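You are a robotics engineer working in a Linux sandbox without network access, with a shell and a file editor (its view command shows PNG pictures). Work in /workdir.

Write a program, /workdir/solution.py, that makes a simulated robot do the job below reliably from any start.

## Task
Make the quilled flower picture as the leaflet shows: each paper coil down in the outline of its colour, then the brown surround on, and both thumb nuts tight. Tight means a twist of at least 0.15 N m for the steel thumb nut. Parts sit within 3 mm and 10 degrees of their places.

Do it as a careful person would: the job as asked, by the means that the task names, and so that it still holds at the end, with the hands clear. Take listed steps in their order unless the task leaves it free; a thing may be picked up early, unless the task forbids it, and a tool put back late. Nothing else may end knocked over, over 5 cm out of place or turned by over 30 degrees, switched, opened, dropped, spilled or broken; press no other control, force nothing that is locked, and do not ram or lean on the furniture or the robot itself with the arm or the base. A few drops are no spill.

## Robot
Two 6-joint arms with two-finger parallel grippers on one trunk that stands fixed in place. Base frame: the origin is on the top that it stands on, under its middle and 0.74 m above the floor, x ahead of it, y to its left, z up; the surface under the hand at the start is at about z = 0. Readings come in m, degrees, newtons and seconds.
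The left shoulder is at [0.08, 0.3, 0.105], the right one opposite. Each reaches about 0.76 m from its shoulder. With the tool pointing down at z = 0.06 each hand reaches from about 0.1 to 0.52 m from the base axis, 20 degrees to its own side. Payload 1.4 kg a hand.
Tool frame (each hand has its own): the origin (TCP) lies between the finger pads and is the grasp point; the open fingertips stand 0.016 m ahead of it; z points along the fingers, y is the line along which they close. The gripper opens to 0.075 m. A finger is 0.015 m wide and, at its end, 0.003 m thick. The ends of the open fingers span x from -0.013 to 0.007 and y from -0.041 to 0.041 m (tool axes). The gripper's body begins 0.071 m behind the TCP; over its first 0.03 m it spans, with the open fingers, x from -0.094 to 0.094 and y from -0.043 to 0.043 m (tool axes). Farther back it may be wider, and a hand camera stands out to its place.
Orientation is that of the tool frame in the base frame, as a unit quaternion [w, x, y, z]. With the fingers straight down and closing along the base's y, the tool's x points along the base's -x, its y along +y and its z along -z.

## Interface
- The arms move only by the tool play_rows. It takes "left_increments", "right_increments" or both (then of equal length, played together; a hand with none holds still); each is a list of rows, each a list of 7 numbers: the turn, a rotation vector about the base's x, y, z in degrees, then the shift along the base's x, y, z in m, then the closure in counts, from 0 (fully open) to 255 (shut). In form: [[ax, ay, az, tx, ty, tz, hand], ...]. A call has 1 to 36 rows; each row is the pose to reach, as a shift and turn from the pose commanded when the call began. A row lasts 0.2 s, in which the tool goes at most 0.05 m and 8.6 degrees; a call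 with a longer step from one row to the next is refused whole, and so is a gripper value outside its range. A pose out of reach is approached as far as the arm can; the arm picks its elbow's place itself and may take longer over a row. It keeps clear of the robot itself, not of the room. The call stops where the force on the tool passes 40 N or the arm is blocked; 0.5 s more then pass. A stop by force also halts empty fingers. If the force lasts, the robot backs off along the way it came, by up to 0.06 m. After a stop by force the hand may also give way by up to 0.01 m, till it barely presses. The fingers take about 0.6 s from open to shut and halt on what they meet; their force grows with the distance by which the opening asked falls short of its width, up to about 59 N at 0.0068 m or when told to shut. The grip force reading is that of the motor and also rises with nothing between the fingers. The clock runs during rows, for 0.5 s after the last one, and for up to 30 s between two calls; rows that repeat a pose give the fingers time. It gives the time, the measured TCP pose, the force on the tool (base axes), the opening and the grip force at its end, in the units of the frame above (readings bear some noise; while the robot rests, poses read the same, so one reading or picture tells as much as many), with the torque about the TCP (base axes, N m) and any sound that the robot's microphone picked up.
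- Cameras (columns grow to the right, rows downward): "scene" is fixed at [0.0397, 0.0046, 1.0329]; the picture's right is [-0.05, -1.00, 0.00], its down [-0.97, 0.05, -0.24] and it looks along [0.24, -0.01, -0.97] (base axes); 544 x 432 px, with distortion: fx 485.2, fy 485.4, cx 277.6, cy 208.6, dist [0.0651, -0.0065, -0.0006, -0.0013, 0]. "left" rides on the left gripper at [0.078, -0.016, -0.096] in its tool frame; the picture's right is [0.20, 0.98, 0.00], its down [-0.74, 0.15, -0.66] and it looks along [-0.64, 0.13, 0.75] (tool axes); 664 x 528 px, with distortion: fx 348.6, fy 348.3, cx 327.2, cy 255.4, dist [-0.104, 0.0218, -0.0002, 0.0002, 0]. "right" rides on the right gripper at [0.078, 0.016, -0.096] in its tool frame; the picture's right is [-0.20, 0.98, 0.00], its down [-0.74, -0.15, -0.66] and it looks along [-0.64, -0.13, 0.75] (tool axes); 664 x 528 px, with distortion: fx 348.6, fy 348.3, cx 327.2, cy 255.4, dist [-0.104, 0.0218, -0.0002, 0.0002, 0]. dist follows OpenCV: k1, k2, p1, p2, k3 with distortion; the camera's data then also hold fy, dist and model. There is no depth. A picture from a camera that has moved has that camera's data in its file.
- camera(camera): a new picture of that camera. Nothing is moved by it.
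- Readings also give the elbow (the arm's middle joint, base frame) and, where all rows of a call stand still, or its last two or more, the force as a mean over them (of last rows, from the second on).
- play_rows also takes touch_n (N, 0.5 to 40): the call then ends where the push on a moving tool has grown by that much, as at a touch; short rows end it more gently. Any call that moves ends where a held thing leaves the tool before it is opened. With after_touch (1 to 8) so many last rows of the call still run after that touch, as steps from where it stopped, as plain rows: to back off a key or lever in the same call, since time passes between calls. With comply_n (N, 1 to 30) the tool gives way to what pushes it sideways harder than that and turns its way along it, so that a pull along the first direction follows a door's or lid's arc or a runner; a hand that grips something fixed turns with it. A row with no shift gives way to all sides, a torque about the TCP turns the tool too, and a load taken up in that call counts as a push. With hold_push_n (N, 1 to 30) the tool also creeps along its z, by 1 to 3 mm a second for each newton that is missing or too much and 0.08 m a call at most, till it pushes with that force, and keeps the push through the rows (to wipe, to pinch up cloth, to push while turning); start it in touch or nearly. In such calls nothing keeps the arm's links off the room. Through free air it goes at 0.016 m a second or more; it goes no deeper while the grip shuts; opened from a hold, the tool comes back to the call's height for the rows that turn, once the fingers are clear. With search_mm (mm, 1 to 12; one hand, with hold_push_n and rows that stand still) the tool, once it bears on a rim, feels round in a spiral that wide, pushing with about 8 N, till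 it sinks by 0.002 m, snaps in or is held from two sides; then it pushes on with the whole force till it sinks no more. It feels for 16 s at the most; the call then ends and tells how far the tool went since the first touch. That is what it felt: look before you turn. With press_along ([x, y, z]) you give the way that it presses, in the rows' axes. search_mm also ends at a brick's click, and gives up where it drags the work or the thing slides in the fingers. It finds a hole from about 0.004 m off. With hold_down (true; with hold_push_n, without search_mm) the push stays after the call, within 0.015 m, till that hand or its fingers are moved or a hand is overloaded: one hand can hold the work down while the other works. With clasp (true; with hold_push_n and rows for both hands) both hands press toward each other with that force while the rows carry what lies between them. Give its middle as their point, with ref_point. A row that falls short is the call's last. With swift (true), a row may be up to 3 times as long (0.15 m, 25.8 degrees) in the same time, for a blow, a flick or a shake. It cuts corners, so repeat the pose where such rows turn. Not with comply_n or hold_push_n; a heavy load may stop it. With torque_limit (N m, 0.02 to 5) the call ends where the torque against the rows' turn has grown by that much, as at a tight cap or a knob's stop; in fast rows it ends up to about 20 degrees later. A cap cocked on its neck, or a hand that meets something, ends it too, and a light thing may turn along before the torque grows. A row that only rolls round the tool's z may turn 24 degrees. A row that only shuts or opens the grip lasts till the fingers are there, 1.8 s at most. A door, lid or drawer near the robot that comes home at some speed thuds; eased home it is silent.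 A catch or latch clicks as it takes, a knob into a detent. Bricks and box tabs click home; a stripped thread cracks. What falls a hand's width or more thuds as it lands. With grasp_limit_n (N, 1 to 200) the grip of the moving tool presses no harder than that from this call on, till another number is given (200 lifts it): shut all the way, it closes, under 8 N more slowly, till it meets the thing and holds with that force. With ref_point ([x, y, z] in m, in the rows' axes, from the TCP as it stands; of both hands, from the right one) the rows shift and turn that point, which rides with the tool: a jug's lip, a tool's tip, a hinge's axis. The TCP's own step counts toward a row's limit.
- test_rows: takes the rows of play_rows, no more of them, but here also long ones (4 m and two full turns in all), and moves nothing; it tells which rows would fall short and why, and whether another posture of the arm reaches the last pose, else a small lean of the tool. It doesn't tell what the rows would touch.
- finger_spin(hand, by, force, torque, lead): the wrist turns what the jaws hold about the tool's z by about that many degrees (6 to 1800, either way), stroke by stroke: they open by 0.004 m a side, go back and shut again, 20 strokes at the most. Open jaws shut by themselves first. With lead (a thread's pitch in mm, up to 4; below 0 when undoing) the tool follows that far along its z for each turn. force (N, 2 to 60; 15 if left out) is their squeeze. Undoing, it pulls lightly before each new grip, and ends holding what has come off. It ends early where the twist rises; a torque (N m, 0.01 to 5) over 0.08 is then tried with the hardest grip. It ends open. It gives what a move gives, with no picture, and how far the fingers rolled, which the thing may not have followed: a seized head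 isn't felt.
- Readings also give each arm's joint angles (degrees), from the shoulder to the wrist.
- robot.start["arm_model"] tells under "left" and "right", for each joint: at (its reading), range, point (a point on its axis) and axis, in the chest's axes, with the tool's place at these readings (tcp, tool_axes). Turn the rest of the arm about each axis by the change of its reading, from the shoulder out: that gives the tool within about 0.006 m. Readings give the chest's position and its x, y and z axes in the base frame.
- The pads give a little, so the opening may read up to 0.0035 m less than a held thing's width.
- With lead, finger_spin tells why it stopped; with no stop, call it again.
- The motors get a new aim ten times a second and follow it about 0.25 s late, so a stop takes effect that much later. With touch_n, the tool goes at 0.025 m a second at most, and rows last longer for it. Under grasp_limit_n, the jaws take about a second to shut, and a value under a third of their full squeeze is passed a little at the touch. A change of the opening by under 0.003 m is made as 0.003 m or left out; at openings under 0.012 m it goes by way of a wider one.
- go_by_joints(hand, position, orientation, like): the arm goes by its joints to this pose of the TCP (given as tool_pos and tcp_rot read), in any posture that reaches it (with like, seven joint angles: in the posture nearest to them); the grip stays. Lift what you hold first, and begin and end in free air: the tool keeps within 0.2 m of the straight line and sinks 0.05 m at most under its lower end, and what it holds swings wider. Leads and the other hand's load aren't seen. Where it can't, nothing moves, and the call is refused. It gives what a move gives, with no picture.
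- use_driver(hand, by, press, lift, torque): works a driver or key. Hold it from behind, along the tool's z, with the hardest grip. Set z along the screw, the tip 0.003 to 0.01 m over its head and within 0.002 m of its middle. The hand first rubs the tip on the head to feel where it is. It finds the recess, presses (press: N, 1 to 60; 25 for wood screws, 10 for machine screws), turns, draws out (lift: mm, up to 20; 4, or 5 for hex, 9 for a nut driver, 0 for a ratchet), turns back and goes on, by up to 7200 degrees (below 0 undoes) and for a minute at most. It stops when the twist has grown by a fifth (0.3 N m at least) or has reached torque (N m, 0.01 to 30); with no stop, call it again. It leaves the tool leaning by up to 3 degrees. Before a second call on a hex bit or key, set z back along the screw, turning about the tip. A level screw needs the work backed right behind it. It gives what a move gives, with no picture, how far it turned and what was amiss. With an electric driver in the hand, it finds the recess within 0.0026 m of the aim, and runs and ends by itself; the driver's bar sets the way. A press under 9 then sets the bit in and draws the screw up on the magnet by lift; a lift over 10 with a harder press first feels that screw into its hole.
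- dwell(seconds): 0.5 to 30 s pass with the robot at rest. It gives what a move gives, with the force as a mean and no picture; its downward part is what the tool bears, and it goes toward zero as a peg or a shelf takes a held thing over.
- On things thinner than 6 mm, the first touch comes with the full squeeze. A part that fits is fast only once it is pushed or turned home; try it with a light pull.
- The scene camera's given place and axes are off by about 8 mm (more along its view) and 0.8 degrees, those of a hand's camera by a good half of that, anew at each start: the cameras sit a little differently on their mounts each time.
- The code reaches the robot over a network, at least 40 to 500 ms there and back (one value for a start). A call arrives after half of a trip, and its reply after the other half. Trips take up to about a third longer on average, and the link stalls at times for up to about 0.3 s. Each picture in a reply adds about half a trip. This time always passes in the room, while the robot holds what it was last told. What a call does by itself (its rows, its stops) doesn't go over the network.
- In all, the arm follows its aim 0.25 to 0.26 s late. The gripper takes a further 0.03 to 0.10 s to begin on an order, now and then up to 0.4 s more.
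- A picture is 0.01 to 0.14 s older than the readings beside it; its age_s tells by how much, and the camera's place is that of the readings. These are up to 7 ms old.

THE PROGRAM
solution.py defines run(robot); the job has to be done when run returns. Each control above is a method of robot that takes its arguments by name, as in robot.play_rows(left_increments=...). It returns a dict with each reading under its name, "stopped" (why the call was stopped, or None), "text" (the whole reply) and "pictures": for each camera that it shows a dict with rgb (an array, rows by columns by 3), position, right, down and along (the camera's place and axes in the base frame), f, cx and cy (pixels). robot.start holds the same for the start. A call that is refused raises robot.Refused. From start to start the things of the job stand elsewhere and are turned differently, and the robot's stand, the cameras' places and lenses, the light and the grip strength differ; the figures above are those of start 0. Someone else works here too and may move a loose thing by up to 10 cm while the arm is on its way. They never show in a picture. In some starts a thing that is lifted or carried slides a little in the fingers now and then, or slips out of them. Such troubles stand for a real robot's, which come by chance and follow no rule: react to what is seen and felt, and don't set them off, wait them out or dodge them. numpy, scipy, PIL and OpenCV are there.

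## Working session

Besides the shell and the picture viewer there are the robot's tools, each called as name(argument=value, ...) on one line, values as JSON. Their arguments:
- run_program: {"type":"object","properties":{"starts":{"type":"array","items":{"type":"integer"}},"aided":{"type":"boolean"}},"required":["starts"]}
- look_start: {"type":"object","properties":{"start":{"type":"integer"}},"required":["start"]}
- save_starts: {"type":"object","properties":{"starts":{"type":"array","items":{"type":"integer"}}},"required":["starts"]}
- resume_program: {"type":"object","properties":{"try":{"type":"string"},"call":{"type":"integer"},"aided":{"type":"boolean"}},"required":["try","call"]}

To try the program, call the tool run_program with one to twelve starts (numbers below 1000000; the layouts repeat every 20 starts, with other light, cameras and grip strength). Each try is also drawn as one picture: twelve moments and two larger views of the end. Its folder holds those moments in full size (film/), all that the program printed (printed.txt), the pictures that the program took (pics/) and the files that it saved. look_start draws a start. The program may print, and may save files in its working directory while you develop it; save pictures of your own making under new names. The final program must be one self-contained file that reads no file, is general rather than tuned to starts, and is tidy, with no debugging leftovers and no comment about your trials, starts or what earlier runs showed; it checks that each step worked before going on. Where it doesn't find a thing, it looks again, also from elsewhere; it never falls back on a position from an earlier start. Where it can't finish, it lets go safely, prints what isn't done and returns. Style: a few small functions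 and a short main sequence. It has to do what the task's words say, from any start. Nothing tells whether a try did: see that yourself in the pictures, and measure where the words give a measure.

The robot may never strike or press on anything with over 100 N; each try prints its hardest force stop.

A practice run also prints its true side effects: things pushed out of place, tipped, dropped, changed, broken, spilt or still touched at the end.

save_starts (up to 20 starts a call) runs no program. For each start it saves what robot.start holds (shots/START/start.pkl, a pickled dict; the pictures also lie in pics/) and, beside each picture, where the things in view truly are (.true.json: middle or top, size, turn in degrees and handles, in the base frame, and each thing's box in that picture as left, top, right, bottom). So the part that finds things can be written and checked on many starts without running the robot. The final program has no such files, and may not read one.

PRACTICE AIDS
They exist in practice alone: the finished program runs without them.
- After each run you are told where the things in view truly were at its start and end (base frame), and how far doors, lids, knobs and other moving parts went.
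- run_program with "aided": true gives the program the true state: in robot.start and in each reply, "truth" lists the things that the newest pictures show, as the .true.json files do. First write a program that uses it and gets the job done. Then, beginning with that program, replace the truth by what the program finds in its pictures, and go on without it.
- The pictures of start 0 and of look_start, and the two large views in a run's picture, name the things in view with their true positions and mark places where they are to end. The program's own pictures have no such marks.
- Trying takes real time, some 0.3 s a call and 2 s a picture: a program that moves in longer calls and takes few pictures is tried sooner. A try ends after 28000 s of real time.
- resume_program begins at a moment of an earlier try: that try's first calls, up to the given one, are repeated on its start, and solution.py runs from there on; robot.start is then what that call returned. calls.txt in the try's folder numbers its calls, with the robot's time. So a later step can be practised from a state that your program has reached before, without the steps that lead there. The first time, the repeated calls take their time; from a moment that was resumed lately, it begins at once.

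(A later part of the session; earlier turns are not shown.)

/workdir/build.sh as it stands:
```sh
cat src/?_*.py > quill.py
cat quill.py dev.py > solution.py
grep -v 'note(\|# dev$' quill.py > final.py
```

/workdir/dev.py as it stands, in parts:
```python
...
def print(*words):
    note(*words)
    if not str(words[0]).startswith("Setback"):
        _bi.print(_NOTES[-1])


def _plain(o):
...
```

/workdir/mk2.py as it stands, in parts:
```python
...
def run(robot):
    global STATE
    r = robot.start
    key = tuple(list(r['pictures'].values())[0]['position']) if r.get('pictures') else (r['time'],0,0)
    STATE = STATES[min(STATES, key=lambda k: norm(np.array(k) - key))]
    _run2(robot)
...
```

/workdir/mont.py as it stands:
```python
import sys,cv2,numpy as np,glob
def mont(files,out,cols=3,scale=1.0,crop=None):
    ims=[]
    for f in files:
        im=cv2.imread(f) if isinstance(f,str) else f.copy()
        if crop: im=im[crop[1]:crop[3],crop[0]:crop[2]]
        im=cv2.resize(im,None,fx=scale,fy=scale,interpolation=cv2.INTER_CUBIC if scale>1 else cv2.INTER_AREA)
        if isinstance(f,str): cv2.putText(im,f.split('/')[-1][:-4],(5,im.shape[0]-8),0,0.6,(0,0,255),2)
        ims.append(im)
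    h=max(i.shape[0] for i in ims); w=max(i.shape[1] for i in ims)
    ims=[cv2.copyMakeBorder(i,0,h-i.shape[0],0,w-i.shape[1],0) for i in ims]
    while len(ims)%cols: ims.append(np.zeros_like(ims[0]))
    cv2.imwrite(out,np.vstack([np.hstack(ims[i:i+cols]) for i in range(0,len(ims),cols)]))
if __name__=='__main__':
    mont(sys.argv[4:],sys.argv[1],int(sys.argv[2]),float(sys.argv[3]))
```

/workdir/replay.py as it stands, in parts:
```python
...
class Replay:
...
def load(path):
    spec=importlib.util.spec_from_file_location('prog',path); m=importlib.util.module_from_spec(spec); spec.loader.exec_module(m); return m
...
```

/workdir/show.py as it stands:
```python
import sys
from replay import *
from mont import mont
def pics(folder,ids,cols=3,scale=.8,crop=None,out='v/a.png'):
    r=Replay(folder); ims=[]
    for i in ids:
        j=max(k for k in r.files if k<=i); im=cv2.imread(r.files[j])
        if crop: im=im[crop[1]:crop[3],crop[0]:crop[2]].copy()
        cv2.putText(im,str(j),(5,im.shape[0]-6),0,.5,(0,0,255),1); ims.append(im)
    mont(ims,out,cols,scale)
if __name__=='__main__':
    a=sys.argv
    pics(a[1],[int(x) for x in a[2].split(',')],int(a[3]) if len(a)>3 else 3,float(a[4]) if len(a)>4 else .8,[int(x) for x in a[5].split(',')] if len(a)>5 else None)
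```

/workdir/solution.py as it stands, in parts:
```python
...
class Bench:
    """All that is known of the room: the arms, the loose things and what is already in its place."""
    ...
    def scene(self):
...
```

run_program(starts=[321,324,325,326,328,333,335,336,339,342,347,350])

```text
start 321: the program ran to its end; ended at 1997 s after 845 calls; force stops 0; side effects: none; picture: runs/037_start321/film.png
truly, at the start (base frame, m): centre coil middle [0.189, -0.074, 0.009], turned 66.0 degrees; petal coil middle [0.193, -0.155, 0.011], turned 33.0 degrees; petal coil middle [0.41, -0.258, 0.025], turned -59.0 degrees; petal coil middle [0.28, -0.024, 0.025], turned 173.0 degrees; petal coil middle [0.51, -0.203, 0.025], turned -115.0 degrees; petal coil middle [0.451, -0.283, 0.011], turned -26.0 degrees; leaf coil middle [0.436, -0.05, 0.025], turned 0.0 degrees; bud coil middle [0.204, -0.229, 0.009], turned 89.0 degrees; leaf coil middle [0.356, -0.103, 0.025], turned 81.0 degrees; bud coil middle [0.539, -0.042, 0.025], turned 13.0 degrees; picture surround middle [0.335, 0.4, 0.03], turned -90.0 degrees; steel thumb nut middle [0.481, 0.284, 0.023], turned -69.0 degrees; steel thumb nut middle [0.534, 0.188, 0.023], turned -180.0 degrees; quilling board middle [0.38, 0.135, 0.013], turned -90.0 degrees; picture panel middle [0.335, 0.135, 0.034], turned -90.0 degrees; quilling leaflet middle [0.664, 0.051, 0.133], turned -91.0 degrees
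truly, at the end (base frame, m): centre coil middle [0.355, 0.135, 0.037], turned -170.0 degrees; petal coil middle [0.397, 0.137, 0.037], turned 2.0 degrees; petal coil middle [0.369, 0.096, 0.037], turned -70.0 degrees; petal coil middle [0.322, 0.11, 0.037], turned -142.0 degrees; petal coil middle [0.322, 0.159, 0.037], turned 146.0 degrees; petal coil middle [0.367, 0.175, 0.037], turned 73.0 degrees; leaf coil middle [0.273, 0.164, 0.037], turned 71.0 degrees; bud coil middle [0.31, 0.2, 0.037], turned -61.0 degrees; leaf coil middle [0.275, 0.102, 0.037], turned 111.0 degrees; bud coil middle [0.313, 0.068, 0.037], turned 29.0 degrees; picture surround middle [0.335, 0.135, 0.034], turned -89.0 degrees; steel thumb nut middle [0.333, 0.238, 0.047], turned 154.0 degrees; steel thumb nut middle [0.338, 0.032, 0.047], turned 128.0 degrees; orange t-shirt middle [0.394, 0.707, 0.038], its own corners (two of the hem, then the upper outer ends) [[0.35, 0.722, 0.005], [0.405, 0.725, 0.005], [0.493, 0.726, 0.005], [0.349, 0.655, 0.005]], the middle of its top edge [0.424, 0.705, 0.061], 19% lying open; grey shirt tray middle [0.4, 0.715, 0.043], turned -90.0 degrees; picture panel middle [0.335, 0.135, 0.034], turned -89.0 degrees
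[219] Setback: the purple part is not where it was
[523] Setback: the part isn't properly between the fingers
[845] The picture is finished.
[845] cpu 84 robot time 1996.9

start 324: the program ran to its end; ended at 1282 s after 691 calls; force stops 0; side effects: none; picture: runs/037_start324/film.png
truly, at the start (base frame, m): centre coil middle [0.178, -0.007, 0.009], turned 70.0 degrees; petal coil middle [0.225, -0.348, 0.025], turned -6.0 degrees; petal coil middle [0.496, -0.216, 0.025], turned -153.0 degrees; petal coil middle [0.192, -0.136, 0.009], turned -71.0 degrees; petal coil middle [0.345, -0.218, 0.025], turned -147.0 degrees; petal coil middle [0.358, -0.349, 0.025], turned 78.0 degrees; leaf coil middle [0.414, -0.167, 0.025], turned 47.0 degrees; bud coil middle [0.183, -0.25, 0.009], turned -106.0 degrees; leaf coil middle [0.501, -0.347, 0.025], turned -50.0 degrees; bud coil middle [0.513, -0.011, 0.025], turned 120.0 degrees; picture surround middle [0.335, 0.3, 0.03], turned -90.0 degrees; steel thumb nut middle [0.515, -0.09, 0.023], turned 2.0 degrees; steel thumb nut middle [0.473, 0.141, 0.023], turned 71.0 degrees; quilling board middle [0.38, 0.035, 0.013], turned -90.0 degrees; picture panel middle [0.335, 0.035, 0.034], turned -90.0 degrees; orange t-shirt middle [0.394, 0.607, 0.038], its own corners (two of the hem, then the upper outer ends) [[0.35, 0.622, 0.005], [0.405, 0.625, 0.005], [0.493, 0.626, 0.005], [0.349, 0.555, 0.005]], the middle of its top edge [0.424, 0.605, 0.061], 19% lying open
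truly, at the end (base frame, m): centre coil middle [0.354, 0.035, 0.037], turned 147.0 degrees; petal coil middle [0.396, 0.033, 0.037], turned -2.0 degrees; petal coil middle [0.366, -0.005, 0.037], turned -74.0 degrees; petal coil middle [0.32, 0.011, 0.037], turned -146.0 degrees; petal coil middle [0.321, 0.06, 0.037], turned 142.0 degrees; petal coil middle [0.369, 0.073, 0.037], turned 70.0 degrees; leaf coil middle [0.273, 0.006, 0.037], turned 108.0 degrees; bud coil middle [0.312, 0.102, 0.037], turned 107.0 degrees; leaf coil middle [0.274, 0.068, 0.037], turned 68.0 degrees; bud coil middle [0.309, -0.03, 0.037], turned 88.0 degrees; picture surround middle [0.335, 0.035, 0.034], turned -92.0 degrees; steel thumb nut middle [0.332, -0.068, 0.047], turned -112.0 degrees; steel thumb nut middle [0.338, 0.138, 0.047], turned -129.0 degrees; orange t-shirt middle [0.394, 0.607, 0.038], its own corners (two of the hem, then the upper outer ends) [[0.35, 0.622, 0.005], [0.405, 0.625, 0.005], [0.493, 0.626, 0.005], [0.349, 0.555, 0.005]], the middle of its top edge [0.424, 0.605, 0.061], 19% lying open; grey shirt tray middle [0.4, 0.615, 0.043], turned -90.0 degrees
[691] The picture is finished.
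[691] cpu 61 robot time 1281.8

start 325: the program ran to its end; ended at 1433 s after 763 calls; force stops 0; side effects: none; picture: runs/037_start325/film.png
truly, at the start (base frame, m): centre coil middle [0.199, -0.158, 0.009], turned -169.0 degrees; petal coil middle [0.185, -0.324, 0.009], turned -140.0 degrees; petal coil middle [0.41, -0.379, 0.011], turned 162.0 degrees; petal coil middle [0.264, -0.146, 0.025], turned -153.0 degrees; petal coil middle [0.357, -0.355, 0.025], turned 117.0 degrees; petal coil middle [0.34, -0.21, 0.025], turned 170.0 degrees; leaf coil middle [0.44, -0.179, 0.025], turned -77.0 degrees; bud coil middle [0.188, -0.234, 0.009], turned -75.0 degrees; leaf coil middle [0.48, -0.319, 0.025], turned -144.0 degrees; bud coil middle [0.505, -0.058, 0.025], turned 147.0 degrees; picture surround middle [0.335, 0.3, 0.03], turned -90.0 degrees; steel thumb nut middle [0.528, -0.102, 0.023], turned 30.0 degrees; steel thumb nut middle [0.472, 0.114, 0.023], turned -165.0 degrees; quilling board middle [0.38, 0.035, 0.013], turned -90.0 degrees; picture panel middle [0.335, 0.035, 0.034], turned -90.0 degrees; orange t-shirt middle [0.394, 0.607, 0.038], its own corners (two of the hem, then the upper outer ends) [[0.35, 0.622, 0.005], [0.405, 0.625, 0.005], [0.493, 0.626, 0.005], [0.349, 0.555, 0.005]], the middle of its top edge [0.424, 0.605, 0.061], 19% lying open
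truly, at the end (base frame, m): centre coil middle [0.355, 0.034, 0.037], turned -40.0 degrees; petal coil middle [0.396, 0.033, 0.037], turned -2.0 degrees; petal coil middle [0.366, -0.006, 0.037], turned -74.0 degrees; petal coil middle [0.321, 0.011, 0.037], turned -146.0 degrees; petal coil middle [0.322, 0.06, 0.037], turned 142.0 degrees; petal coil middle [0.369, 0.073, 0.037], turned 70.0 degrees; leaf coil middle [0.273, 0.006, 0.037], turned -72.0 degrees; bud coil middle [0.313, 0.102, 0.037], turned 161.0 degrees; leaf coil middle [0.274, 0.067, 0.037], turned -112.0 degrees; bud coil middle [0.309, -0.03, 0.037], turned 147.0 degrees; picture surround middle [0.335, 0.034, 0.034], turned -92.0 degrees; steel thumb nut middle [0.331, -0.068, 0.047], turned 43.0 degrees; steel thumb nut middle [0.338, 0.138, 0.047], turned 165.0 degrees; orange t-shirt middle [0.394, 0.607, 0.038], its own corners (two of the hem, then the upper outer ends) [[0.35, 0.622, 0.005], [0.405, 0.625, 0.005], [0.493, 0.626, 0.005], [0.349, 0.555, 0.005]], the middle of its top edge [0.424, 0.605, 0.061], 19% lying open; grey shirt tray middle [0.4, 0.615, 0.043], turned -90.0 degrees
[364] Setback: the right arm stopped: out of reach
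[763] The picture is finished.
[763] cpu 67 robot time 1433.3

start 326: the program ran to its end; ended at 1400 s after 753 calls; force stops 0; side effects: none; picture: runs/037_start326/film.png
truly, at the start (base frame, m): centre coil middle [0.339, -0.115, 0.025], turned -127.0 degrees; petal coil middle [0.273, -0.34, 0.025], turned 176.0 degrees; petal coil middle [0.333, -0.401, 0.009], turned -18.0 degrees; petal coil middle [0.189, 0.02, 0.009], turned 100.0 degrees; petal coil middle [0.342, -0.182, 0.025], turned 31.0 degrees; petal coil middle [0.468, -0.345, 0.025], turned 151.0 degrees; leaf coil middle [0.467, -0.132, 0.025], turned 108.0 degrees; bud coil middle [0.191, -0.215, 0.009], turned 124.0 degrees; leaf coil middle [0.47, -0.263, 0.025], turned 172.0 degrees; bud coil middle [0.531, 0.106, 0.025], turned 178.0 degrees; picture surround middle [0.335, 0.3, 0.03], turned -90.0 degrees; steel thumb nut middle [0.519, -0.096, 0.023], turned 12.0 degrees; steel thumb nut middle [0.517, 0.017, 0.023], turned -108.0 degrees; quilling board middle [0.38, 0.035, 0.013], turned -90.0 degrees; picture panel middle [0.335, 0.035, 0.034], turned -90.0 degrees; orange t-shirt middle [0.394, 0.607, 0.038], its own corners (two of the hem, then the upper outer ends) [[0.35, 0.622, 0.005], [0.405, 0.625, 0.005], [0.493, 0.626, 0.005], [0.349, 0.555, 0.005]], the middle of its top edge [0.424, 0.605, 0.061], 19% lying open
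truly, at the end (base frame, m): centre coil middle [0.355, 0.035, 0.037], turned -40.0 degrees; petal coil middle [0.397, 0.034, 0.037], turned -1.0 degrees; petal coil middle [0.367, -0.004, 0.037], turned -73.0 degrees; petal coil middle [0.321, 0.012, 0.037], turned -145.0 degrees; petal coil middle [0.322, 0.06, 0.037], turned 143.0 degrees; petal coil middle [0.369, 0.074, 0.037], turned 71.0 degrees; leaf coil middle [0.273, 0.006, 0.037], turned 108.0 degrees; bud coil middle [0.309, -0.03, 0.037], turned 145.0 degrees; leaf coil middle [0.274, 0.067, 0.037], turned -111.0 degrees; bud coil middle [0.312, 0.102, 0.037], turned 179.0 degrees; picture surround middle [0.335, 0.035, 0.034], turned -91.0 degrees; steel thumb nut middle [0.332, -0.067, 0.047], turned -100.0 degrees; steel thumb nut middle [0.337, 0.139, 0.047], turned -120.0 degrees; orange t-shirt middle [0.394, 0.607, 0.038], its own corners (two of the hem, then the upper outer ends) [[0.35, 0.622, 0.005], [0.405, 0.625, 0.005], [0.493, 0.626, 0.005], [0.349, 0.555, 0.005]], the middle of its top edge [0.424, 0.605, 0.061], 19% lying open; grey shirt tray middle [0.4, 0.615, 0.043], turned -90.0 degrees
[190] Setback: the purple part is not where it was
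[300] Setback: the right arm stopped: out of reach
[753] The picture is finished.
[753] cpu 68 robot time 1399.6

start 328: the program ran to its end; ended at 1587 s after 833 calls; force stops 0; side effects: none; picture: runs/037_start328/film.png
truly, at the start (base frame, m): centre coil middle [0.241, -0.107, 0.025], turned -161.0 degrees; petal coil middle [0.178, -0.161, 0.009], turned -160.0 degrees; petal coil middle [0.393, -0.349, 0.009], turned -10.0 degrees; petal coil middle [0.347, -0.117, 0.025], turned -119.0 degrees; petal coil middle [0.447, -0.18, 0.025], turned 163.0 degrees; petal coil middle [0.368, -0.26, 0.025], turned -128.0 degrees; leaf coil middle [0.519, -0.119, 0.025], turned -79.0 degrees; bud coil middle [0.203, -0.312, 0.009], turned 90.0 degrees; leaf coil middle [0.501, -0.238, 0.025], turned -68.0 degrees; bud coil middle [0.423, -0.09, 0.025], turned 116.0 degrees; picture surround middle [0.335, 0.35, 0.03], turned -90.0 degrees; steel thumb nut middle [0.483, 0.059, 0.023], turned -70.0 degrees; steel thumb nut middle [0.482, -0.036, 0.023], turned 147.0 degrees; quilling board middle [0.38, 0.085, 0.013], turned -90.0 degrees; picture panel middle [0.335, 0.085, 0.034], turned -90.0 degrees; quilling leaflet middle [0.671, 0.09, 0.133], turned -89.0 degrees
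truly, at the end (base frame, m): centre coil middle [0.356, 0.085, 0.037], turned -52.0 degrees; petal coil middle [0.397, 0.086, 0.037], turned 0.0 degrees; petal coil middle [0.369, 0.046, 0.037], turned -71.0 degrees; petal coil middle [0.322, 0.061, 0.037], turned -143.0 degrees; petal coil middle [0.322, 0.109, 0.037], turned 144.0 degrees; petal coil middle [0.368, 0.125, 0.037], turned 72.0 degrees; leaf coil middle [0.275, 0.054, 0.037], turned -70.0 degrees; bud coil middle [0.311, 0.151, 0.037], turned 58.0 degrees; leaf coil middle [0.274, 0.115, 0.037], turned 70.0 degrees; bud coil middle [0.312, 0.019, 0.037], turned -1.0 degrees; picture surround middle [0.336, 0.084, 0.034], turned -89.0 degrees; steel thumb nut middle [0.334, 0.188, 0.047], turned 40.0 degrees; steel thumb nut middle [0.337, -0.018, 0.047], turned 135.0 degrees; orange t-shirt middle [0.394, 0.657, 0.038], its own corners (two of the hem, then the upper outer ends) [[0.35, 0.672, 0.005], [0.405, 0.675, 0.005], [0.493, 0.676, 0.005], [0.349, 0.605, 0.005]], the middle of its top edge [0.424, 0.655, 0.061], 19% lying open; grey shirt tray middle [0.4, 0.665, 0.043], turned -90.0 degrees
[367] Setback: the right arm stopped: out of reach
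[833] The picture is finished.
[833] cpu 78 robot time 1587.3

start 333: the program ran to its end; ended at 2643 s after 1244 calls; force stops 0; side effects: none; picture: runs/037_start333/film.png
truly, at the start (base frame, m): centre coil middle [0.181, 0.129, 0.009], turned -129.0 degrees; petal coil middle [0.168, -0.168, 0.009], turned 156.0 degrees; petal coil middle [0.47, -0.282, 0.011], turned 170.0 degrees; petal coil middle [0.201, -0.041, 0.009], turned 114.0 degrees; petal coil middle [0.4, -0.161, 0.025], turned -42.0 degrees; petal coil middle [0.395, -0.261, 0.025], turned 51.0 degrees; leaf coil middle [0.478, -0.002, 0.025], turned -109.0 degrees; bud coil middle [0.172, -0.221, 0.009], turned 154.0 degrees; leaf coil middle [0.495, -0.191, 0.025], turned 128.0 degrees; bud coil middle [0.422, -0.082, 0.025], turned -124.0 degrees; picture surround middle [0.335, 0.4, 0.03], turned -90.0 degrees; steel thumb nut middle [0.473, 0.198, 0.023], turned -100.0 degrees; steel thumb nut middle [0.492, 0.067, 0.023], turned 101.0 degrees; quilling board middle [0.38, 0.135, 0.013], turned -90.0 degrees; picture panel middle [0.335, 0.135, 0.034], turned -90.0 degrees; quilling leaflet middle [0.669, 0.115, 0.133], turned -92.0 degrees
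truly, at the end (base frame, m): centre coil middle [0.355, 0.134, 0.037], turned -115.0 degrees; petal coil middle [0.397, 0.132, 0.037], turned -2.0 degrees; petal coil middle [0.366, 0.094, 0.037], turned -74.0 degrees; petal coil middle [0.321, 0.111, 0.037], turned -147.0 degrees; petal coil middle [0.323, 0.16, 0.037], turned 141.0 degrees; petal coil middle [0.37, 0.173, 0.037], turned 70.0 degrees; leaf coil middle [0.273, 0.107, 0.037], turned 107.0 degrees; bud coil middle [0.314, 0.202, 0.037], turned -35.0 degrees; leaf coil middle [0.275, 0.169, 0.037], turned -113.0 degrees; bud coil middle [0.308, 0.07, 0.037], turned -101.0 degrees; picture surround middle [0.336, 0.135, 0.034], turned -93.0 degrees; steel thumb nut middle [0.243, -0.046, 0.023], turned 25.0 degrees; steel thumb nut middle [0.34, 0.238, 0.047], turned 178.0 degrees; orange t-shirt middle [0.394, 0.707, 0.038], its own corners (two of the hem, then the upper outer ends) [[0.35, 0.722, 0.005], [0.405, 0.725, 0.005], [0.493, 0.726, 0.005], [0.349, 0.655, 0.005]], the middle of its top edge [0.424, 0.705, 0.061], 19% lying open; grey shirt tray middle [0.4, 0.715, 0.043], turned -90.0 degrees; picture panel middle [0.335, 0.135, 0.034], turned -93.0 degrees
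[240] Setback: the left arm stopped: stopped in row 3 (left hand): the held thing left the tool; the commanded
[523] Setback: the left arm stopped: stopped in row 8 (left hand): the held thing left the tool; the commanded
[523] Setback: grasping anew
[524] Setback: the part isn't properly between the fingers
[536] Setback: the steel part is not where it was
[553] Setback: the steel part is not where it was
[570] Setback: the steel part is not where it was
[583] Setback: the steel part is not where it was
[1244] Not done: a nut.
[1244] cpu 148 robot time 2643.0

start 335: the program ran to its end; ended at 1706 s after 842 calls; force stops 0; side effects: none; picture: runs/037_start335/film.png
truly, at the start (base frame, m): centre coil middle [0.354, -0.034, 0.025], turned 177.0 degrees; petal coil middle [0.183, -0.153, 0.009], turned -119.0 degrees; petal coil middle [0.509, -0.159, 0.025], turned -157.0 degrees; petal coil middle [0.409, -0.176, 0.025], turned 49.0 degrees; petal coil middle [0.438, -0.249, 0.025], turned -162.0 degrees; leaf coil middle [0.483, 0.135, 0.025], turned 148.0 degrees; bud coil middle [0.224, -0.282, 0.009], turned -1.0 degrees; leaf coil middle [0.498, -0.215, 0.025], turned 71.0 degrees; bud coil middle [0.499, -0.048, 0.025], turned 108.0 degrees; picture surround middle [0.335, 0.4, 0.03], turned -90.0 degrees; steel thumb nut middle [0.48, 0.288, 0.023], turned 71.0 degrees; steel thumb nut middle [0.511, 0.047, 0.023], turned 78.0 degrees; quilling board middle [0.38, 0.135, 0.013], turned -90.0 degrees; picture panel middle [0.335, 0.135, 0.034], turned -90.0 degrees; quilling leaflet middle [0.666, 0.108, 0.133], turned -92.0 degrees; grey shirt tray middle [0.4, 0.715, 0.043], turned -90.0 degrees
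truly, at the end (base frame, m): centre coil middle [0.355, 0.135, 0.037], turned 99.0 degrees; petal coil middle [0.397, 0.136, 0.037], turned 1.0 degrees; petal coil middle [0.369, 0.096, 0.037], turned -71.0 degrees; petal coil middle [0.323, 0.11, 0.037], turned -143.0 degrees; petal coil middle [0.322, 0.159, 0.037], turned 146.0 degrees; petal coil middle [0.368, 0.175, 0.037], turned 73.0 degrees; leaf coil middle [0.274, 0.165, 0.037], turned 71.0 degrees; bud coil middle [0.311, 0.2, 0.037], turned 117.0 degrees; leaf coil middle [0.275, 0.102, 0.037], turned 110.0 degrees; picture surround middle [0.336, 0.134, 0.034], turned -89.0 degrees; steel thumb nut middle [0.334, 0.238, 0.047], turned -36.0 degrees; grey shirt tray middle [0.4, 0.715, 0.043], turned -90.0 degrees; picture panel middle [0.336, 0.135, 0.034], turned -89.0 degrees
[302] Setback: the green part is not where it was
[842] The picture is finished.
[842] cpu 93 robot time 1706.3

start 336: the program ran to its end; ended at 1310 s after 688 calls; force stops 0; side effects: none; picture: runs/037_start336/film.png
truly, at the start (base frame, m): centre coil middle [0.293, -0.145, 0.025], turned 151.0 degrees; petal coil middle [0.18, -0.213, 0.009], turned -83.0 degrees; petal coil middle [0.358, -0.231, 0.025], turned 126.0 degrees; petal coil middle [0.177, -0.125, 0.009], turned 169.0 degrees; petal coil middle [0.347, -0.337, 0.025], turned -89.0 degrees; petal coil middle [0.431, -0.31, 0.025], turned 6.0 degrees; leaf coil middle [0.508, 0.121, 0.025], turned -23.0 degrees; bud coil middle [0.185, -0.275, 0.009], turned 90.0 degrees; leaf coil middle [0.54, -0.277, 0.025], turned -46.0 degrees; bud coil middle [0.533, -0.134, 0.025], turned -36.0 degrees; picture surround middle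 [0.335, 0.3, 0.03], turned -90.0 degrees; steel thumb nut middle [0.539, -0.064, 0.023], turned -115.0 degrees; steel thumb nut middle [0.465, 0.178, 0.023], turned 90.0 degrees; quilling board middle [0.38, 0.035, 0.013], turned -90.0 degrees; picture panel middle [0.335, 0.035, 0.034], turned -90.0 degrees; orange t-shirt middle [0.394, 0.607, 0.038], its own corners (two of the hem, then the upper outer ends) [[0.35, 0.622, 0.005], [0.405, 0.625, 0.005], [0.493, 0.626, 0.005], [0.349, 0.555, 0.005]], the middle of its top edge [0.424, 0.605, 0.061], 19% lying open
truly, at the end (base frame, m): centre coil middle [0.355, 0.035, 0.037], turned -115.0 degrees; petal coil middle [0.396, 0.034, 0.037], turned -2.0 degrees; petal coil middle [0.366, -0.004, 0.037], turned -74.0 degrees; petal coil middle [0.321, 0.011, 0.037], turned -146.0 degrees; petal coil middle [0.322, 0.061, 0.037], turned 143.0 degrees; petal coil middle [0.368, 0.075, 0.037], turned 70.0 degrees; leaf coil middle [0.273, 0.007, 0.037], turned -72.0 degrees; bud coil middle [0.312, 0.102, 0.037], turned -61.0 degrees; leaf coil middle [0.275, 0.069, 0.037], turned 69.0 degrees; bud coil middle [0.309, -0.03, 0.037], turned 87.0 degrees; picture surround middle [0.335, 0.035, 0.034], turned -92.0 degrees; steel thumb nut middle [0.332, -0.067, 0.047], turned -105.0 degrees; steel thumb nut middle [0.338, 0.138, 0.047], turned -26.0 degrees; orange t-shirt middle [0.394, 0.607, 0.038], its own corners (two of the hem, then the upper outer ends) [[0.35, 0.622, 0.005], [0.405, 0.625, 0.005], [0.493, 0.626, 0.005], [0.349, 0.555, 0.005]], the middle of its top edge [0.424, 0.605, 0.061], 19% lying open; grey shirt tray middle [0.4, 0.615, 0.043], turned -90.0 degrees
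[254] Setback: the teal part is not where it was
[688] The picture is finished.
[688] cpu 63 robot time 1309.5

start 339: the program ran to its end; ended at 1521 s after 811 calls; force stops 0; side effects: none; picture: runs/037_start339/film.png
truly, at the start (base frame, m): centre coil middle [0.182, -0.175, 0.009], turned 140.0 degrees; petal coil middle [0.379, -0.392, 0.025], turned -50.0 degrees; petal coil middle [0.346, -0.218, 0.025], turned 156.0 degrees; petal coil middle [0.453, -0.322, 0.025], turned -123.0 degrees; petal coil middle [0.581, -0.313, 0.009], turned -78.0 degrees; leaf coil middle [0.517, 0.065, 0.025], turned 126.0 degrees; bud coil middle [0.2, -0.291, 0.009], turned -30.0 degrees; leaf coil middle [0.457, -0.404, 0.025], turned -13.0 degrees; bud coil middle [0.54, -0.138, 0.025], turned 91.0 degrees; picture surround middle [0.335, 0.25, 0.03], turned -90.0 degrees; steel thumb nut middle [0.484, -0.128, 0.023], turned -127.0 degrees; steel thumb nut middle [0.529, -0.237, 0.023], turned -21.0 degrees; orange t-shirt middle [0.394, 0.557, 0.038], its own corners (two of the hem, then the upper outer ends) [[0.35, 0.572, 0.005], [0.405, 0.575, 0.005], [0.493, 0.576, 0.005], [0.349, 0.505, 0.005]], the middle of its top edge [0.424, 0.555, 0.061], 19% lying open; grey shirt tray middle [0.4, 0.565, 0.043], turned -90.0 degrees; picture panel middle [0.335, -0.015, 0.034], turned -90.0 degrees; quilling board middle [0.38, -0.015, 0.013], turned -90.0 degrees
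truly, at the end (base frame, m): centre coil middle [0.355, -0.015, 0.037], turned -146.0 degrees; petal coil middle [0.396, -0.017, 0.037], turned -2.0 degrees; petal coil middle [0.366, -0.055, 0.037], turned -74.0 degrees; petal coil middle [0.321, -0.038, 0.037], turned -146.0 degrees; petal coil middle [0.322, 0.01, 0.037], turned 142.0 degrees; petal coil middle [0.369, 0.023, 0.037], turned 70.0 degrees; leaf coil middle [0.273, -0.043, 0.037], turned 108.0 degrees; bud coil middle [0.313, 0.052, 0.037], turned 104.0 degrees; leaf coil middle [0.275, 0.018, 0.037], turned 68.0 degrees; bud coil middle [0.308, -0.08, 0.037], turned -39.0 degrees; picture surround middle [0.335, -0.016, 0.034], turned -92.0 degrees; steel thumb nut middle [0.338, 0.088, 0.047], turned -121.0 degrees; steel thumb nut middle [0.331, -0.118, 0.047], turned -125.0 degrees; orange t-shirt middle [0.394, 0.557, 0.038], its own corners (two of the hem, then the upper outer ends) [[0.35, 0.572, 0.005], [0.405, 0.575, 0.005], [0.493, 0.576, 0.005], [0.349, 0.505, 0.005]], the middle of its top edge [0.424, 0.555, 0.061], 19% lying open; grey shirt tray middle [0.4, 0.565, 0.043], turned -90.0 degrees
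[811] The picture is finished.
[811] cpu 69 robot time 1520.6

start 342: the program ran to its end; ended at 1502 s after 794 calls; force stops 0; side effects: none; picture: runs/037_start342/film.png
truly, at the start (base frame, m): centre coil middle [0.179, -0.087, 0.025], turned 81.0 degrees; petal coil middle [0.129, -0.168, 0.009], turned -91.0 degrees; petal coil middle [0.291, -0.196, 0.025], turned -147.0 degrees; petal coil middle [0.25, -0.071, 0.025], turned 175.0 degrees; petal coil middle [0.487, -0.208, 0.025], turned 53.0 degrees; petal coil middle [0.442, -0.298, 0.025], turned -170.0 degrees; leaf coil middle [0.408, -0.134, 0.025], turned -131.0 degrees; bud coil middle [0.211, -0.331, 0.009], turned 0.0 degrees; leaf coil middle [0.306, -0.308, 0.025], turned 45.0 degrees; bud coil middle [0.443, -0.012, 0.025], turned -120.0 degrees; picture surround middle [0.285, 0.35, 0.03], turned -90.0 degrees; steel thumb nut middle [0.351, -0.084, 0.023], turned 41.0 degrees; steel thumb nut middle [0.479, 0.19, 0.023], turned 132.0 degrees; quilling board middle [0.33, 0.085, 0.013], turned -90.0 degrees; picture panel middle [0.285, 0.085, 0.034], turned -90.0 degrees; quilling leaflet middle [0.613, 0.1, 0.133], turned -90.0 degrees
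truly, at the end (base frame, m): centre coil middle [0.305, 0.085, 0.037], turned -169.0 degrees; petal coil middle [0.347, 0.086, 0.037], turned 1.0 degrees; petal coil middle [0.319, 0.046, 0.037], turned -71.0 degrees; petal coil middle [0.273, 0.06, 0.037], turned -143.0 degrees; petal coil middle [0.272, 0.108, 0.037], turned 146.0 degrees; petal coil middle [0.318, 0.124, 0.037], turned 72.0 degrees; leaf coil middle [0.225, 0.053, 0.037], turned -69.0 degrees; bud coil middle [0.26, 0.15, 0.037], turned 25.0 degrees; leaf coil middle [0.224, 0.114, 0.037], turned 72.0 degrees; bud coil middle [0.263, 0.018, 0.037], turned -65.0 degrees; picture surround middle [0.285, 0.084, 0.034], turned -89.0 degrees; steel thumb nut middle [0.287, -0.018, 0.047], turned 7.0 degrees; steel thumb nut middle [0.284, 0.188, 0.047], turned -171.0 degrees; orange t-shirt middle [0.344, 0.657, 0.038], its own corners (two of the hem, then the upper outer ends) [[0.3, 0.672, 0.005], [0.355, 0.675, 0.005], [0.443, 0.676, 0.005], [0.299, 0.605, 0.005]], the middle of its top edge [0.374, 0.655, 0.061], 19% lying open; grey shirt tray middle [0.35, 0.665, 0.043], turned -90.0 degrees; picture panel middle [0.286, 0.085, 0.034], turned -89.0 degrees
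[85] Setback: the right arm stopped: out of reach
[96] Setback: the right arm stopped: stopped in row 16 (right hand): the held thing left the tool; the command
[102] Setback: the red part is not where it was
[794] The picture is finished.
[794] cpu 72 robot time 1501.9

start 347: the program ran to its end; ended at 1439 s after 740 calls; force stops 0; side effects: none; picture: runs/037_start347/film.png
truly, at the start (base frame, m): centre coil middle [0.176, -0.003, 0.009], turned -139.0 degrees; petal coil middle [0.27, -0.065, 0.025], turned -50.0 degrees; petal coil middle [0.538, -0.063, 0.025], turned -38.0 degrees; petal coil middle [0.28, 0.008, 0.025], turned 48.0 degrees; petal coil middle [0.48, -0.043, 0.025], turned 77.0 degrees; petal coil middle [0.328, -0.133, 0.025], turned -92.0 degrees; leaf coil middle [0.393, -0.033, 0.025], turned 170.0 degrees; bud coil middle [0.206, -0.105, 0.009], turned 90.0 degrees; leaf coil middle [0.488, -0.158, 0.025], turned -95.0 degrees; bud coil middle [0.494, 0.077, 0.025], turned 118.0 degrees; picture surround middle [0.335, 0.45, 0.03], turned -90.0 degrees; steel thumb nut middle [0.525, 0.024, 0.023], turned -68.0 degrees; steel thumb nut middle [0.54, 0.24, 0.023], turned 113.0 degrees; quilling board middle [0.38, 0.185, 0.013], turned -90.0 degrees; picture panel middle [0.335, 0.185, 0.034], turned -90.0 degrees; quilling leaflet middle [0.665, 0.185, 0.133], turned -90.0 degrees
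truly, at the end (base frame, m): centre coil middle [0.356, 0.186, 0.037], turned 6.0 degrees; petal coil middle [0.397, 0.186, 0.037], turned 1.0 degrees; petal coil middle [0.369, 0.146, 0.037], turned -71.0 degrees; petal coil middle [0.322, 0.16, 0.037], turned -144.0 degrees; petal coil middle [0.323, 0.209, 0.037], turned 144.0 degrees; petal coil middle [0.368, 0.225, 0.037], turned 72.0 degrees; leaf coil middle [0.275, 0.154, 0.037], turned 110.0 degrees; bud coil middle [0.311, 0.251, 0.037], turned -35.0 degrees; leaf coil middle [0.274, 0.216, 0.037], turned -110.0 degrees; bud coil middle [0.312, 0.119, 0.037], turned 120.0 degrees; picture surround middle [0.336, 0.185, 0.034], turned -89.0 degrees; steel thumb nut middle [0.337, 0.082, 0.047], turned -81.0 degrees; steel thumb nut middle [0.335, 0.288, 0.047], turned 148.0 degrees; picture panel middle [0.336, 0.185, 0.034], turned -90.0 degrees; orange t-shirt middle [0.394, 0.757, 0.038], its own corners (two of the hem, then the upper outer ends) [[0.35, 0.772, 0.005], [0.405, 0.775, 0.005], [0.493, 0.776, 0.005], [0.349, 0.705, 0.005]], the middle of its top edge [0.424, 0.755, 0.061], 19% lying open; grey shirt tray middle [0.4, 0.765, 0.043], turned -90.0 degrees
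[740] The picture is finished.
[740] cpu 68 robot time 1439.0

start 350: the program ran to its end; ended at 1250 s after 649 calls; force stops 0; side effects: none; picture: runs/037_start350/film.png
truly, at the start (base frame, m): centre coil middle [0.175, -0.109, 0.009], turned 175.0 degrees; petal coil middle [0.232, -0.33, 0.025], turned -95.0 degrees; petal coil middle [0.441, -0.197, 0.025], turned -177.0 degrees; petal coil middle [0.261, -0.16, 0.025], turned -41.0 degrees; petal coil middle [0.523, -0.233, 0.025], turned -56.0 degrees; petal coil middle [0.518, -0.292, 0.025], turned 51.0 degrees; leaf coil middle [0.42, -0.14, 0.025], turned -20.0 degrees; bud coil middle [0.183, -0.297, 0.009], turned -104.0 degrees; leaf coil middle [0.331, -0.219, 0.025], turned -106.0 degrees; bud coil middle [0.522, -0.162, 0.025], turned -117.0 degrees; picture surround middle [0.335, 0.3, 0.03], turned -90.0 degrees; steel thumb nut middle [0.52, -0.086, 0.023], turned 60.0 degrees; steel thumb nut middle [0.477, 0.187, 0.023], turned 125.0 degrees; quilling board middle [0.38, 0.035, 0.013], turned -90.0 degrees; picture panel middle [0.335, 0.035, 0.034], turned -90.0 degrees; orange t-shirt middle [0.394, 0.607, 0.038], its own corners (two of the hem, then the upper outer ends) [[0.35, 0.622, 0.005], [0.405, 0.625, 0.005], [0.493, 0.626, 0.005], [0.349, 0.555, 0.005]], the middle of its top edge [0.424, 0.605, 0.061], 19% lying open
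truly, at the end (base frame, m): centre coil middle [0.355, 0.035, 0.037], turned -107.0 degrees; petal coil middle [0.396, 0.035, 0.037], turned -1.0 degrees; petal coil middle [0.368, -0.004, 0.037], turned -73.0 degrees; petal coil middle [0.321, 0.011, 0.037], turned -144.0 degrees; petal coil middle [0.322, 0.06, 0.037], turned 143.0 degrees; petal coil middle [0.369, 0.075, 0.037], turned 72.0 degrees; leaf coil middle [0.274, 0.005, 0.037], turned 109.0 degrees; bud coil middle [0.312, 0.102, 0.037], turned 108.0 degrees; leaf coil middle [0.275, 0.067, 0.037], turned -111.0 degrees; bud coil middle [0.31, -0.03, 0.037], turned 175.0 degrees; picture surround middle [0.336, 0.035, 0.034], turned -91.0 degrees; steel thumb nut middle [0.334, -0.068, 0.047], turned 9.0 degrees; steel thumb nut middle [0.337, 0.138, 0.047], turned 6.0 degrees; orange t-shirt middle [0.394, 0.607, 0.038], its own corners (two of the hem, then the upper outer ends) [[0.35, 0.622, 0.005], [0.405, 0.625, 0.005], [0.493, 0.626, 0.005], [0.349, 0.555, 0.005]], the middle of its top edge [0.424, 0.605, 0.061], 19% lying open; grey shirt tray middle [0.4, 0.615, 0.043], turned -90.0 degrees
[649] The picture is finished.
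[649] cpu 58 robot time 1250.2
```

```bash
cd /workdir && cp solution.py devsol.py && cp final_v2.py solution.py && awk -F'[][]' '$2>=505 && $2<=640' runs/037_start333/notes.txt | cut -c1-140; grep -n "camera" runs/037_start333/calls.txt | awk -F: '$1>515 && $1<590' | cut -c1-60 | tr '\n' ';' | cut -c1-1500
```

```text
[507]   bar 0.08 0.48 0.78 [-0. -0.] [-0.0, -0.0, -0.06]
[507]    off 37.0 [-0.2  0.9 -1.1] [ 0.3  0.9 -0.8] [1.6, -0.9, -0.9]
[512] surround 0.77 0.8 [ 0.5  0.1 34.   0.   0.   0.1]
[517]   close 0.98 [-0.2 -0.1  0.4  0.   0.  -1.4]
[517] steel left final [138.4  63.   23. ] 0 tilt 0
[521]   gripped [-0.3 -0.4 -1.1] [ 0.2  0.2 -0.4]
[522]   pinned 0.92 [ -0.    0.2 -10.3]
[523] Setback: the left arm stopped: stopped in row 8 (left hand): the held thing left the tool; the commanded pose is now the measured one
[523] Setback: grasping anew
[524] Setback: the part isn't properly between the fingers
[528] inspect steel False None None
[530] inspect steel False None None
[533] inspect steel False None None
[536] Setback: the steel part is not where it was
[538] inspect steel False None None
[540] inspect steel False None None
[543] inspect steel False None None
[551]   close 0.41 [-0.6 -1.7 -1.5 -0.2  0.6 -2.2]
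[553] Setback: the steel part is not where it was
[555] inspect steel False None None
[557] inspect steel False None None
[560] inspect steel False None None
[568]   close 0.43 [-1.7 -2.6  0.2 -0.   1.  -0.7]
[570] Setback: the steel part is not where it was
[572] inspect steel False None None
[574] inspect steel False None None
[577] inspect steel False None None
[583] Setback: the steel part is not where it was
[585] inspect steel False None None
[587] inspect steel False None None
[590] inspect steel False None None
[598]   close 0.41 [-1.7 -1.6  0.3  0.5  0.5 -0.2]
[602]   close 0.38 [ 0.7  0.3 -0.3 -1.2 -1.1  3.5]
[602] steel left relay [171.1  86.2  18.8] 19 tilt 10
[607]   gripped [-0.2 -0.6  0.4] [ 0.1 -0.4  0.3]
[615] Setback: the steel part is not where it was
[620] Setback: the steel part is not where it was
[624] Setback: the steel part is not where it was
[628] Setback: the steel part is not where it was
[632] Setback: the steel part is not where it was
[636] Setback: the steel part is not where it was
517:517 999.5 s camera;521:521 1004.0 s camera;522:522 1004.4 s camera;528:528 1014.3 s camera;530:530 1019.3 s camera;533:533 1026.2 s camera;534:534 1026.7 s camera;536:536 1030.7 s camera;538:538 1034.1 s camera;540:540 1039.0 s camera;543:543 1045.9 s camera;546:546 1054.0 s camera;549:549 1061.4 s camera;551:551 1065.0 s camera;553:553 1067.6 s camera;555:555 1071.4 s camera;557:557 1076.3 s camera;560:560 1083.2 s camera;563:563 1091.2 s camera;566:566 1098.6 s camera;568:568 1102.3 s camera;570:570 1105.2 s camera;572:572 1109.0 s camera;574:574 1113.9 s camera;577:577 1120.7 s camera;580:580 1128.8 s camera;583:583 1136.1 s camera;585:585 1139.9 s camera;587:587 1145.3 s camera;
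```

```bash
cd /workdir && awk -F'[][]' '$2>=640' runs/037_start333/notes.txt | cut -c1-100 | grep -v "inspect\|turned\|in hand\|off \|gripped\|pinned" | head -60; python show.py runs/037_start333 536,549,551,553,566,568,583,602,615 3 .6
```

```text
[643]   close 0.19 [ 3.   0.4  0.3 -0.8 -2.4  0.7]
[649]   close 0.22 [ 5.7 -2.1 -0.1 -0.5 -1.1  2.5]
[649] steel right relay [ -83.5 -169.4   38. ] 27 tilt 0
[651] Setback: the part isn't properly between the fingers
[703] leaflet -22.0
[809] surround 0.78 0.78 [ 0.5  0.3 34.   0.   0.   0.1]
[822]   close 0.98 [-0.8  0.1  0.8  0.   0.  -0.6]
[822] steel left final [157.3 -68.4  23. ] 0 tilt 0
[941] Setback: the steel part is not where it was
[949]   close 0.31 [-0.6  1.  -0.2  0.1  0.  11.5]
[952] Setback: the steel part is not where it was
[959]   close 0.23 [-2.4 -0.1  0.5 -1.2 -1.4 -1.2]
[961] Setback: the steel part is not where it was
[967]   close 0.29 [-2.6  4.3  0.9 -0.3 -0.6  3.8]
[971]   close 0.24 [-1.2  1.9  0.2 -0.1  0.5 -3.9]
[971] steel right relay [ -85.4 -174.1   39.3] 26 tilt 0
[973] Setback: the part isn't properly between the fingers
[980]   close 0.26 [ 1.1  0.  -1.4 -0.2  0.1 -1.4]
[985]   close 0.27 [ 2.5 -1.5  0.1 -0.2 -3.   1.2]
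[985] steel right relay [ -87.5 -179.3   36.7] 26 tilt 0
[987] Setback: the part isn't properly between the fingers
[995]   close 0.16 [-0.6  0.1  0.9 -0.2  0.7 -1.6]
[999]   close 0.11 [-2.3 -1.5 -0.2  0.2 -0.7  0.2]
[999] steel right relay [ -92.  -184.1   38.3] 23 tilt 0
[1001] Setback: the part isn't properly between the fingers
[1053] leaflet -22.0
[1162] surround 0.83 0.77 [ 0.6  0.1 34.   0.   0.  -2.5]
[1180] Setback: the steel part is not where it was
[1185] Setback: the steel part is not where it was
[1189] Setback: the steel part is not where it was
[1193] Setback: the steel part is not where it was
[1197] Setback: the steel part is not where it was
[1201] Setback: the steel part is not where it was
[1244] Not done: a nut.
[1244] cpu 148 robot time 2643.0
```

View /workdir/v/a.png

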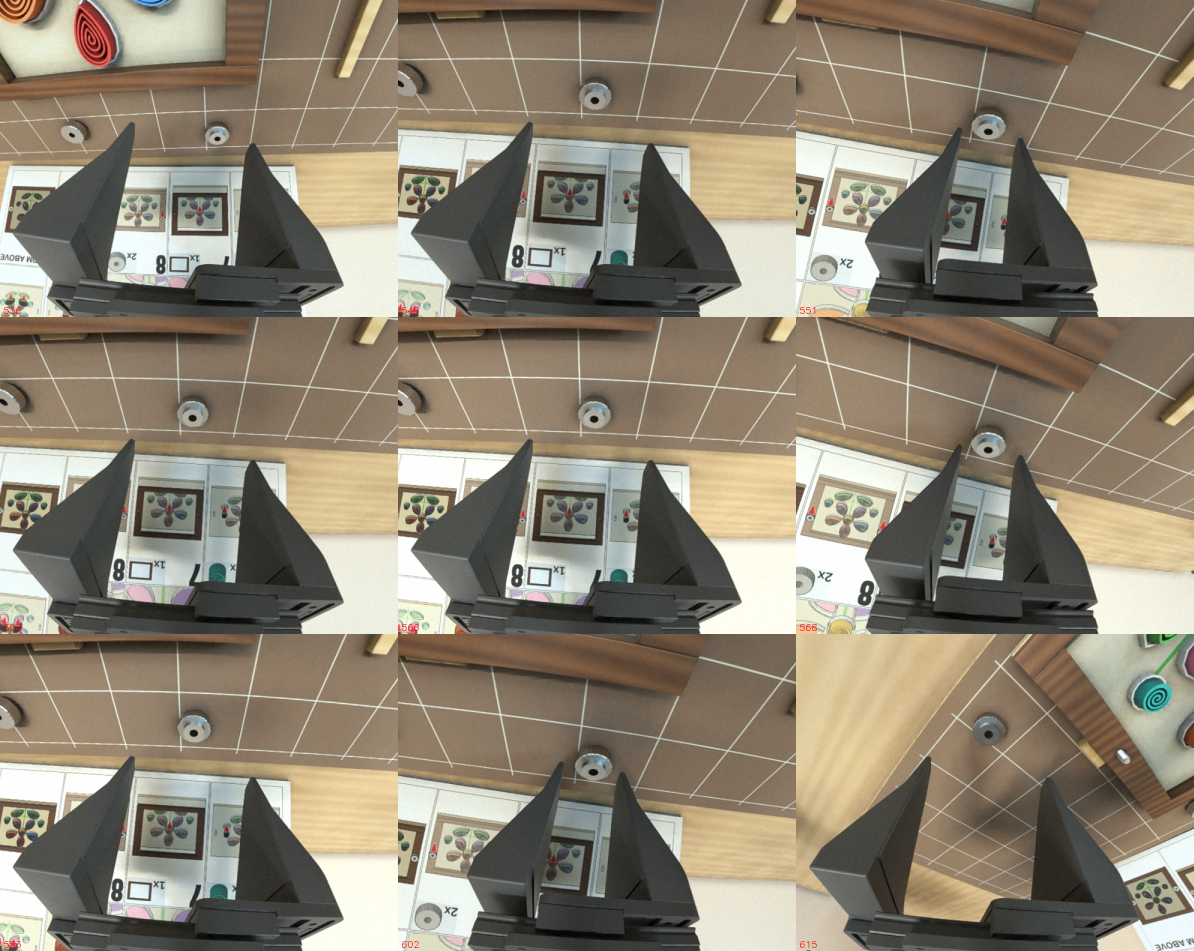

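```bash
cd /workdir && cat > t114.py <<'E'
# collect located hand views of a dev run
import pickle,numpy as np,sys,replay,io,contextlib
f=sys.argv[1]; lo,hi=int(sys.argv[2]),int(sys.argv[3])
m=replay.load(f+'/solution.py'); r=replay.Replay(f,hi); keep=[]; B=[]
look=m.Bench.look; scene=m.Bench.scene
def rec(self,v):
    if r.i>=lo:
        d=list(r.entries[r.i][2]['pictures'].values())[0]
        keep.append((r.i,r.files[r.i],d,v.pose,v.tint,np.packbits(v.hidden)))
        if not B: B.append(m._plain(self)); B[0]=pickle.loads(pickle.dumps(B[0]))
    return v
m.Bench.look=lambda s,a:rec(s,look(s,a)); m.Bench.scene=lambda s:rec(s,scene(s))
try:
    with contextlib.redirect_stdout(io.StringIO()): m.run(r)
except replay.Done: pass
pickle.dump((keep,B[0]),open(sys.argv[4],'wb')); print([k[0] for k in keep])
E
time python t114.py runs/037_start333 515 655 pk/upside.pkl; ls runs/037_start333/ckpt_[45]* runs/036_start1001/ckpt_[67]*; cat mk2.py; sed -n 80,130p dev.py
```

```text
[515, 517, 521, 522, 528, 530, 533, 534, 536, 538, 540, 543, 546, 549, 551, 553, 555, 557, 560, 563, 566, 568, 570, 572, 574, 577, 580, 583, 585, 587, 590, 593, 596, 598, 600, 602, 607, 610, 615, 618, 620, 622, 624, 626, 628, 630, 632, 634, 636, 638, 640, 643, 646, 649]
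runs/036_start1001/ckpt_610.txt
runs/036_start1001/ckpt_633.txt
runs/036_start1001/ckpt_726.txt
runs/036_start1001/ckpt_747.txt
runs/036_start1001/ckpt_75.txt
runs/036_start1001/ckpt_757.txt
runs/037_start333/ckpt_457.txt
runs/037_start333/ckpt_51.txt
runs/037_start333/ckpt_512.txt
runs/037_start333/ckpt_533.txt
runs/037_start333/ckpt_543.txt
runs/037_start333/ckpt_560.txt
runs/037_start333/ckpt_577.txt
runs/037_start333/ckpt_590.txt
# mk2.py exp.py folder:call ...
import sys,pickle,os
os.system('sh build.sh')
S={}
for a in sys.argv[2:]:
    f,c=a.split(':'); f='runs/'+f; r=pickle.load(open(f+'/log.pkl','rb'))[int(c)][2]
    key=tuple(list(r['pictures'].values())[0]['position']) if r.get('pictures') else (r['time'],0,0)
    S[key]=open(f'{f}/ckpt_{c}.txt').read()
open('solution.py','a').write(open(sys.argv[1]).read()+f'''
STATES = {S!r}
_run2 = run
def run(robot):
    global STATE
    r = robot.start
    key = tuple(list(r['pictures'].values())[0]['position']) if r.get('pictures') else (r['time'],0,0)
    STATE = STATES[min(STATES, key=lambda k: norm(np.array(k) - key))]
    _run2(robot)
''')


def restored(robot):
    return _live(_pickle.loads(_zlib.decompress(_b64.b64decode(STATE))), robot)


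def _checked(f):
    def g(bench, *a):
        checkpoint(bench)
        return f(bench, *a)
    return g


bring, lay_surround, tighten = _checked(bring), _checked(lay_surround), _checked(tighten)


def run(robot):
    global _P
    np.set_printoptions(suppress=True, linewidth=200)
    _P = _Proxy(robot)
    t0 = _time.process_time()
    try:
        _run(_P) if STATE is None else resume(restored(_P))
    except Exception:
        _bi.print(_tb.format_exc())
    finally:
        print("cpu", round(_time.process_time() - t0), "robot time", [r["time"] for _, _, r in _P.log if isinstance(r, dict) and "time" in r][-1])
        if type(robot).__name__ != "Replay":
            _pickle.dump(_P.log, open("log.pkl", "wb"))
            open("notes.txt", "w").write("\n".join(_NOTES) + "\n")
real	1m34.358s
user	1m31.484s
sys	0m1.766s
```

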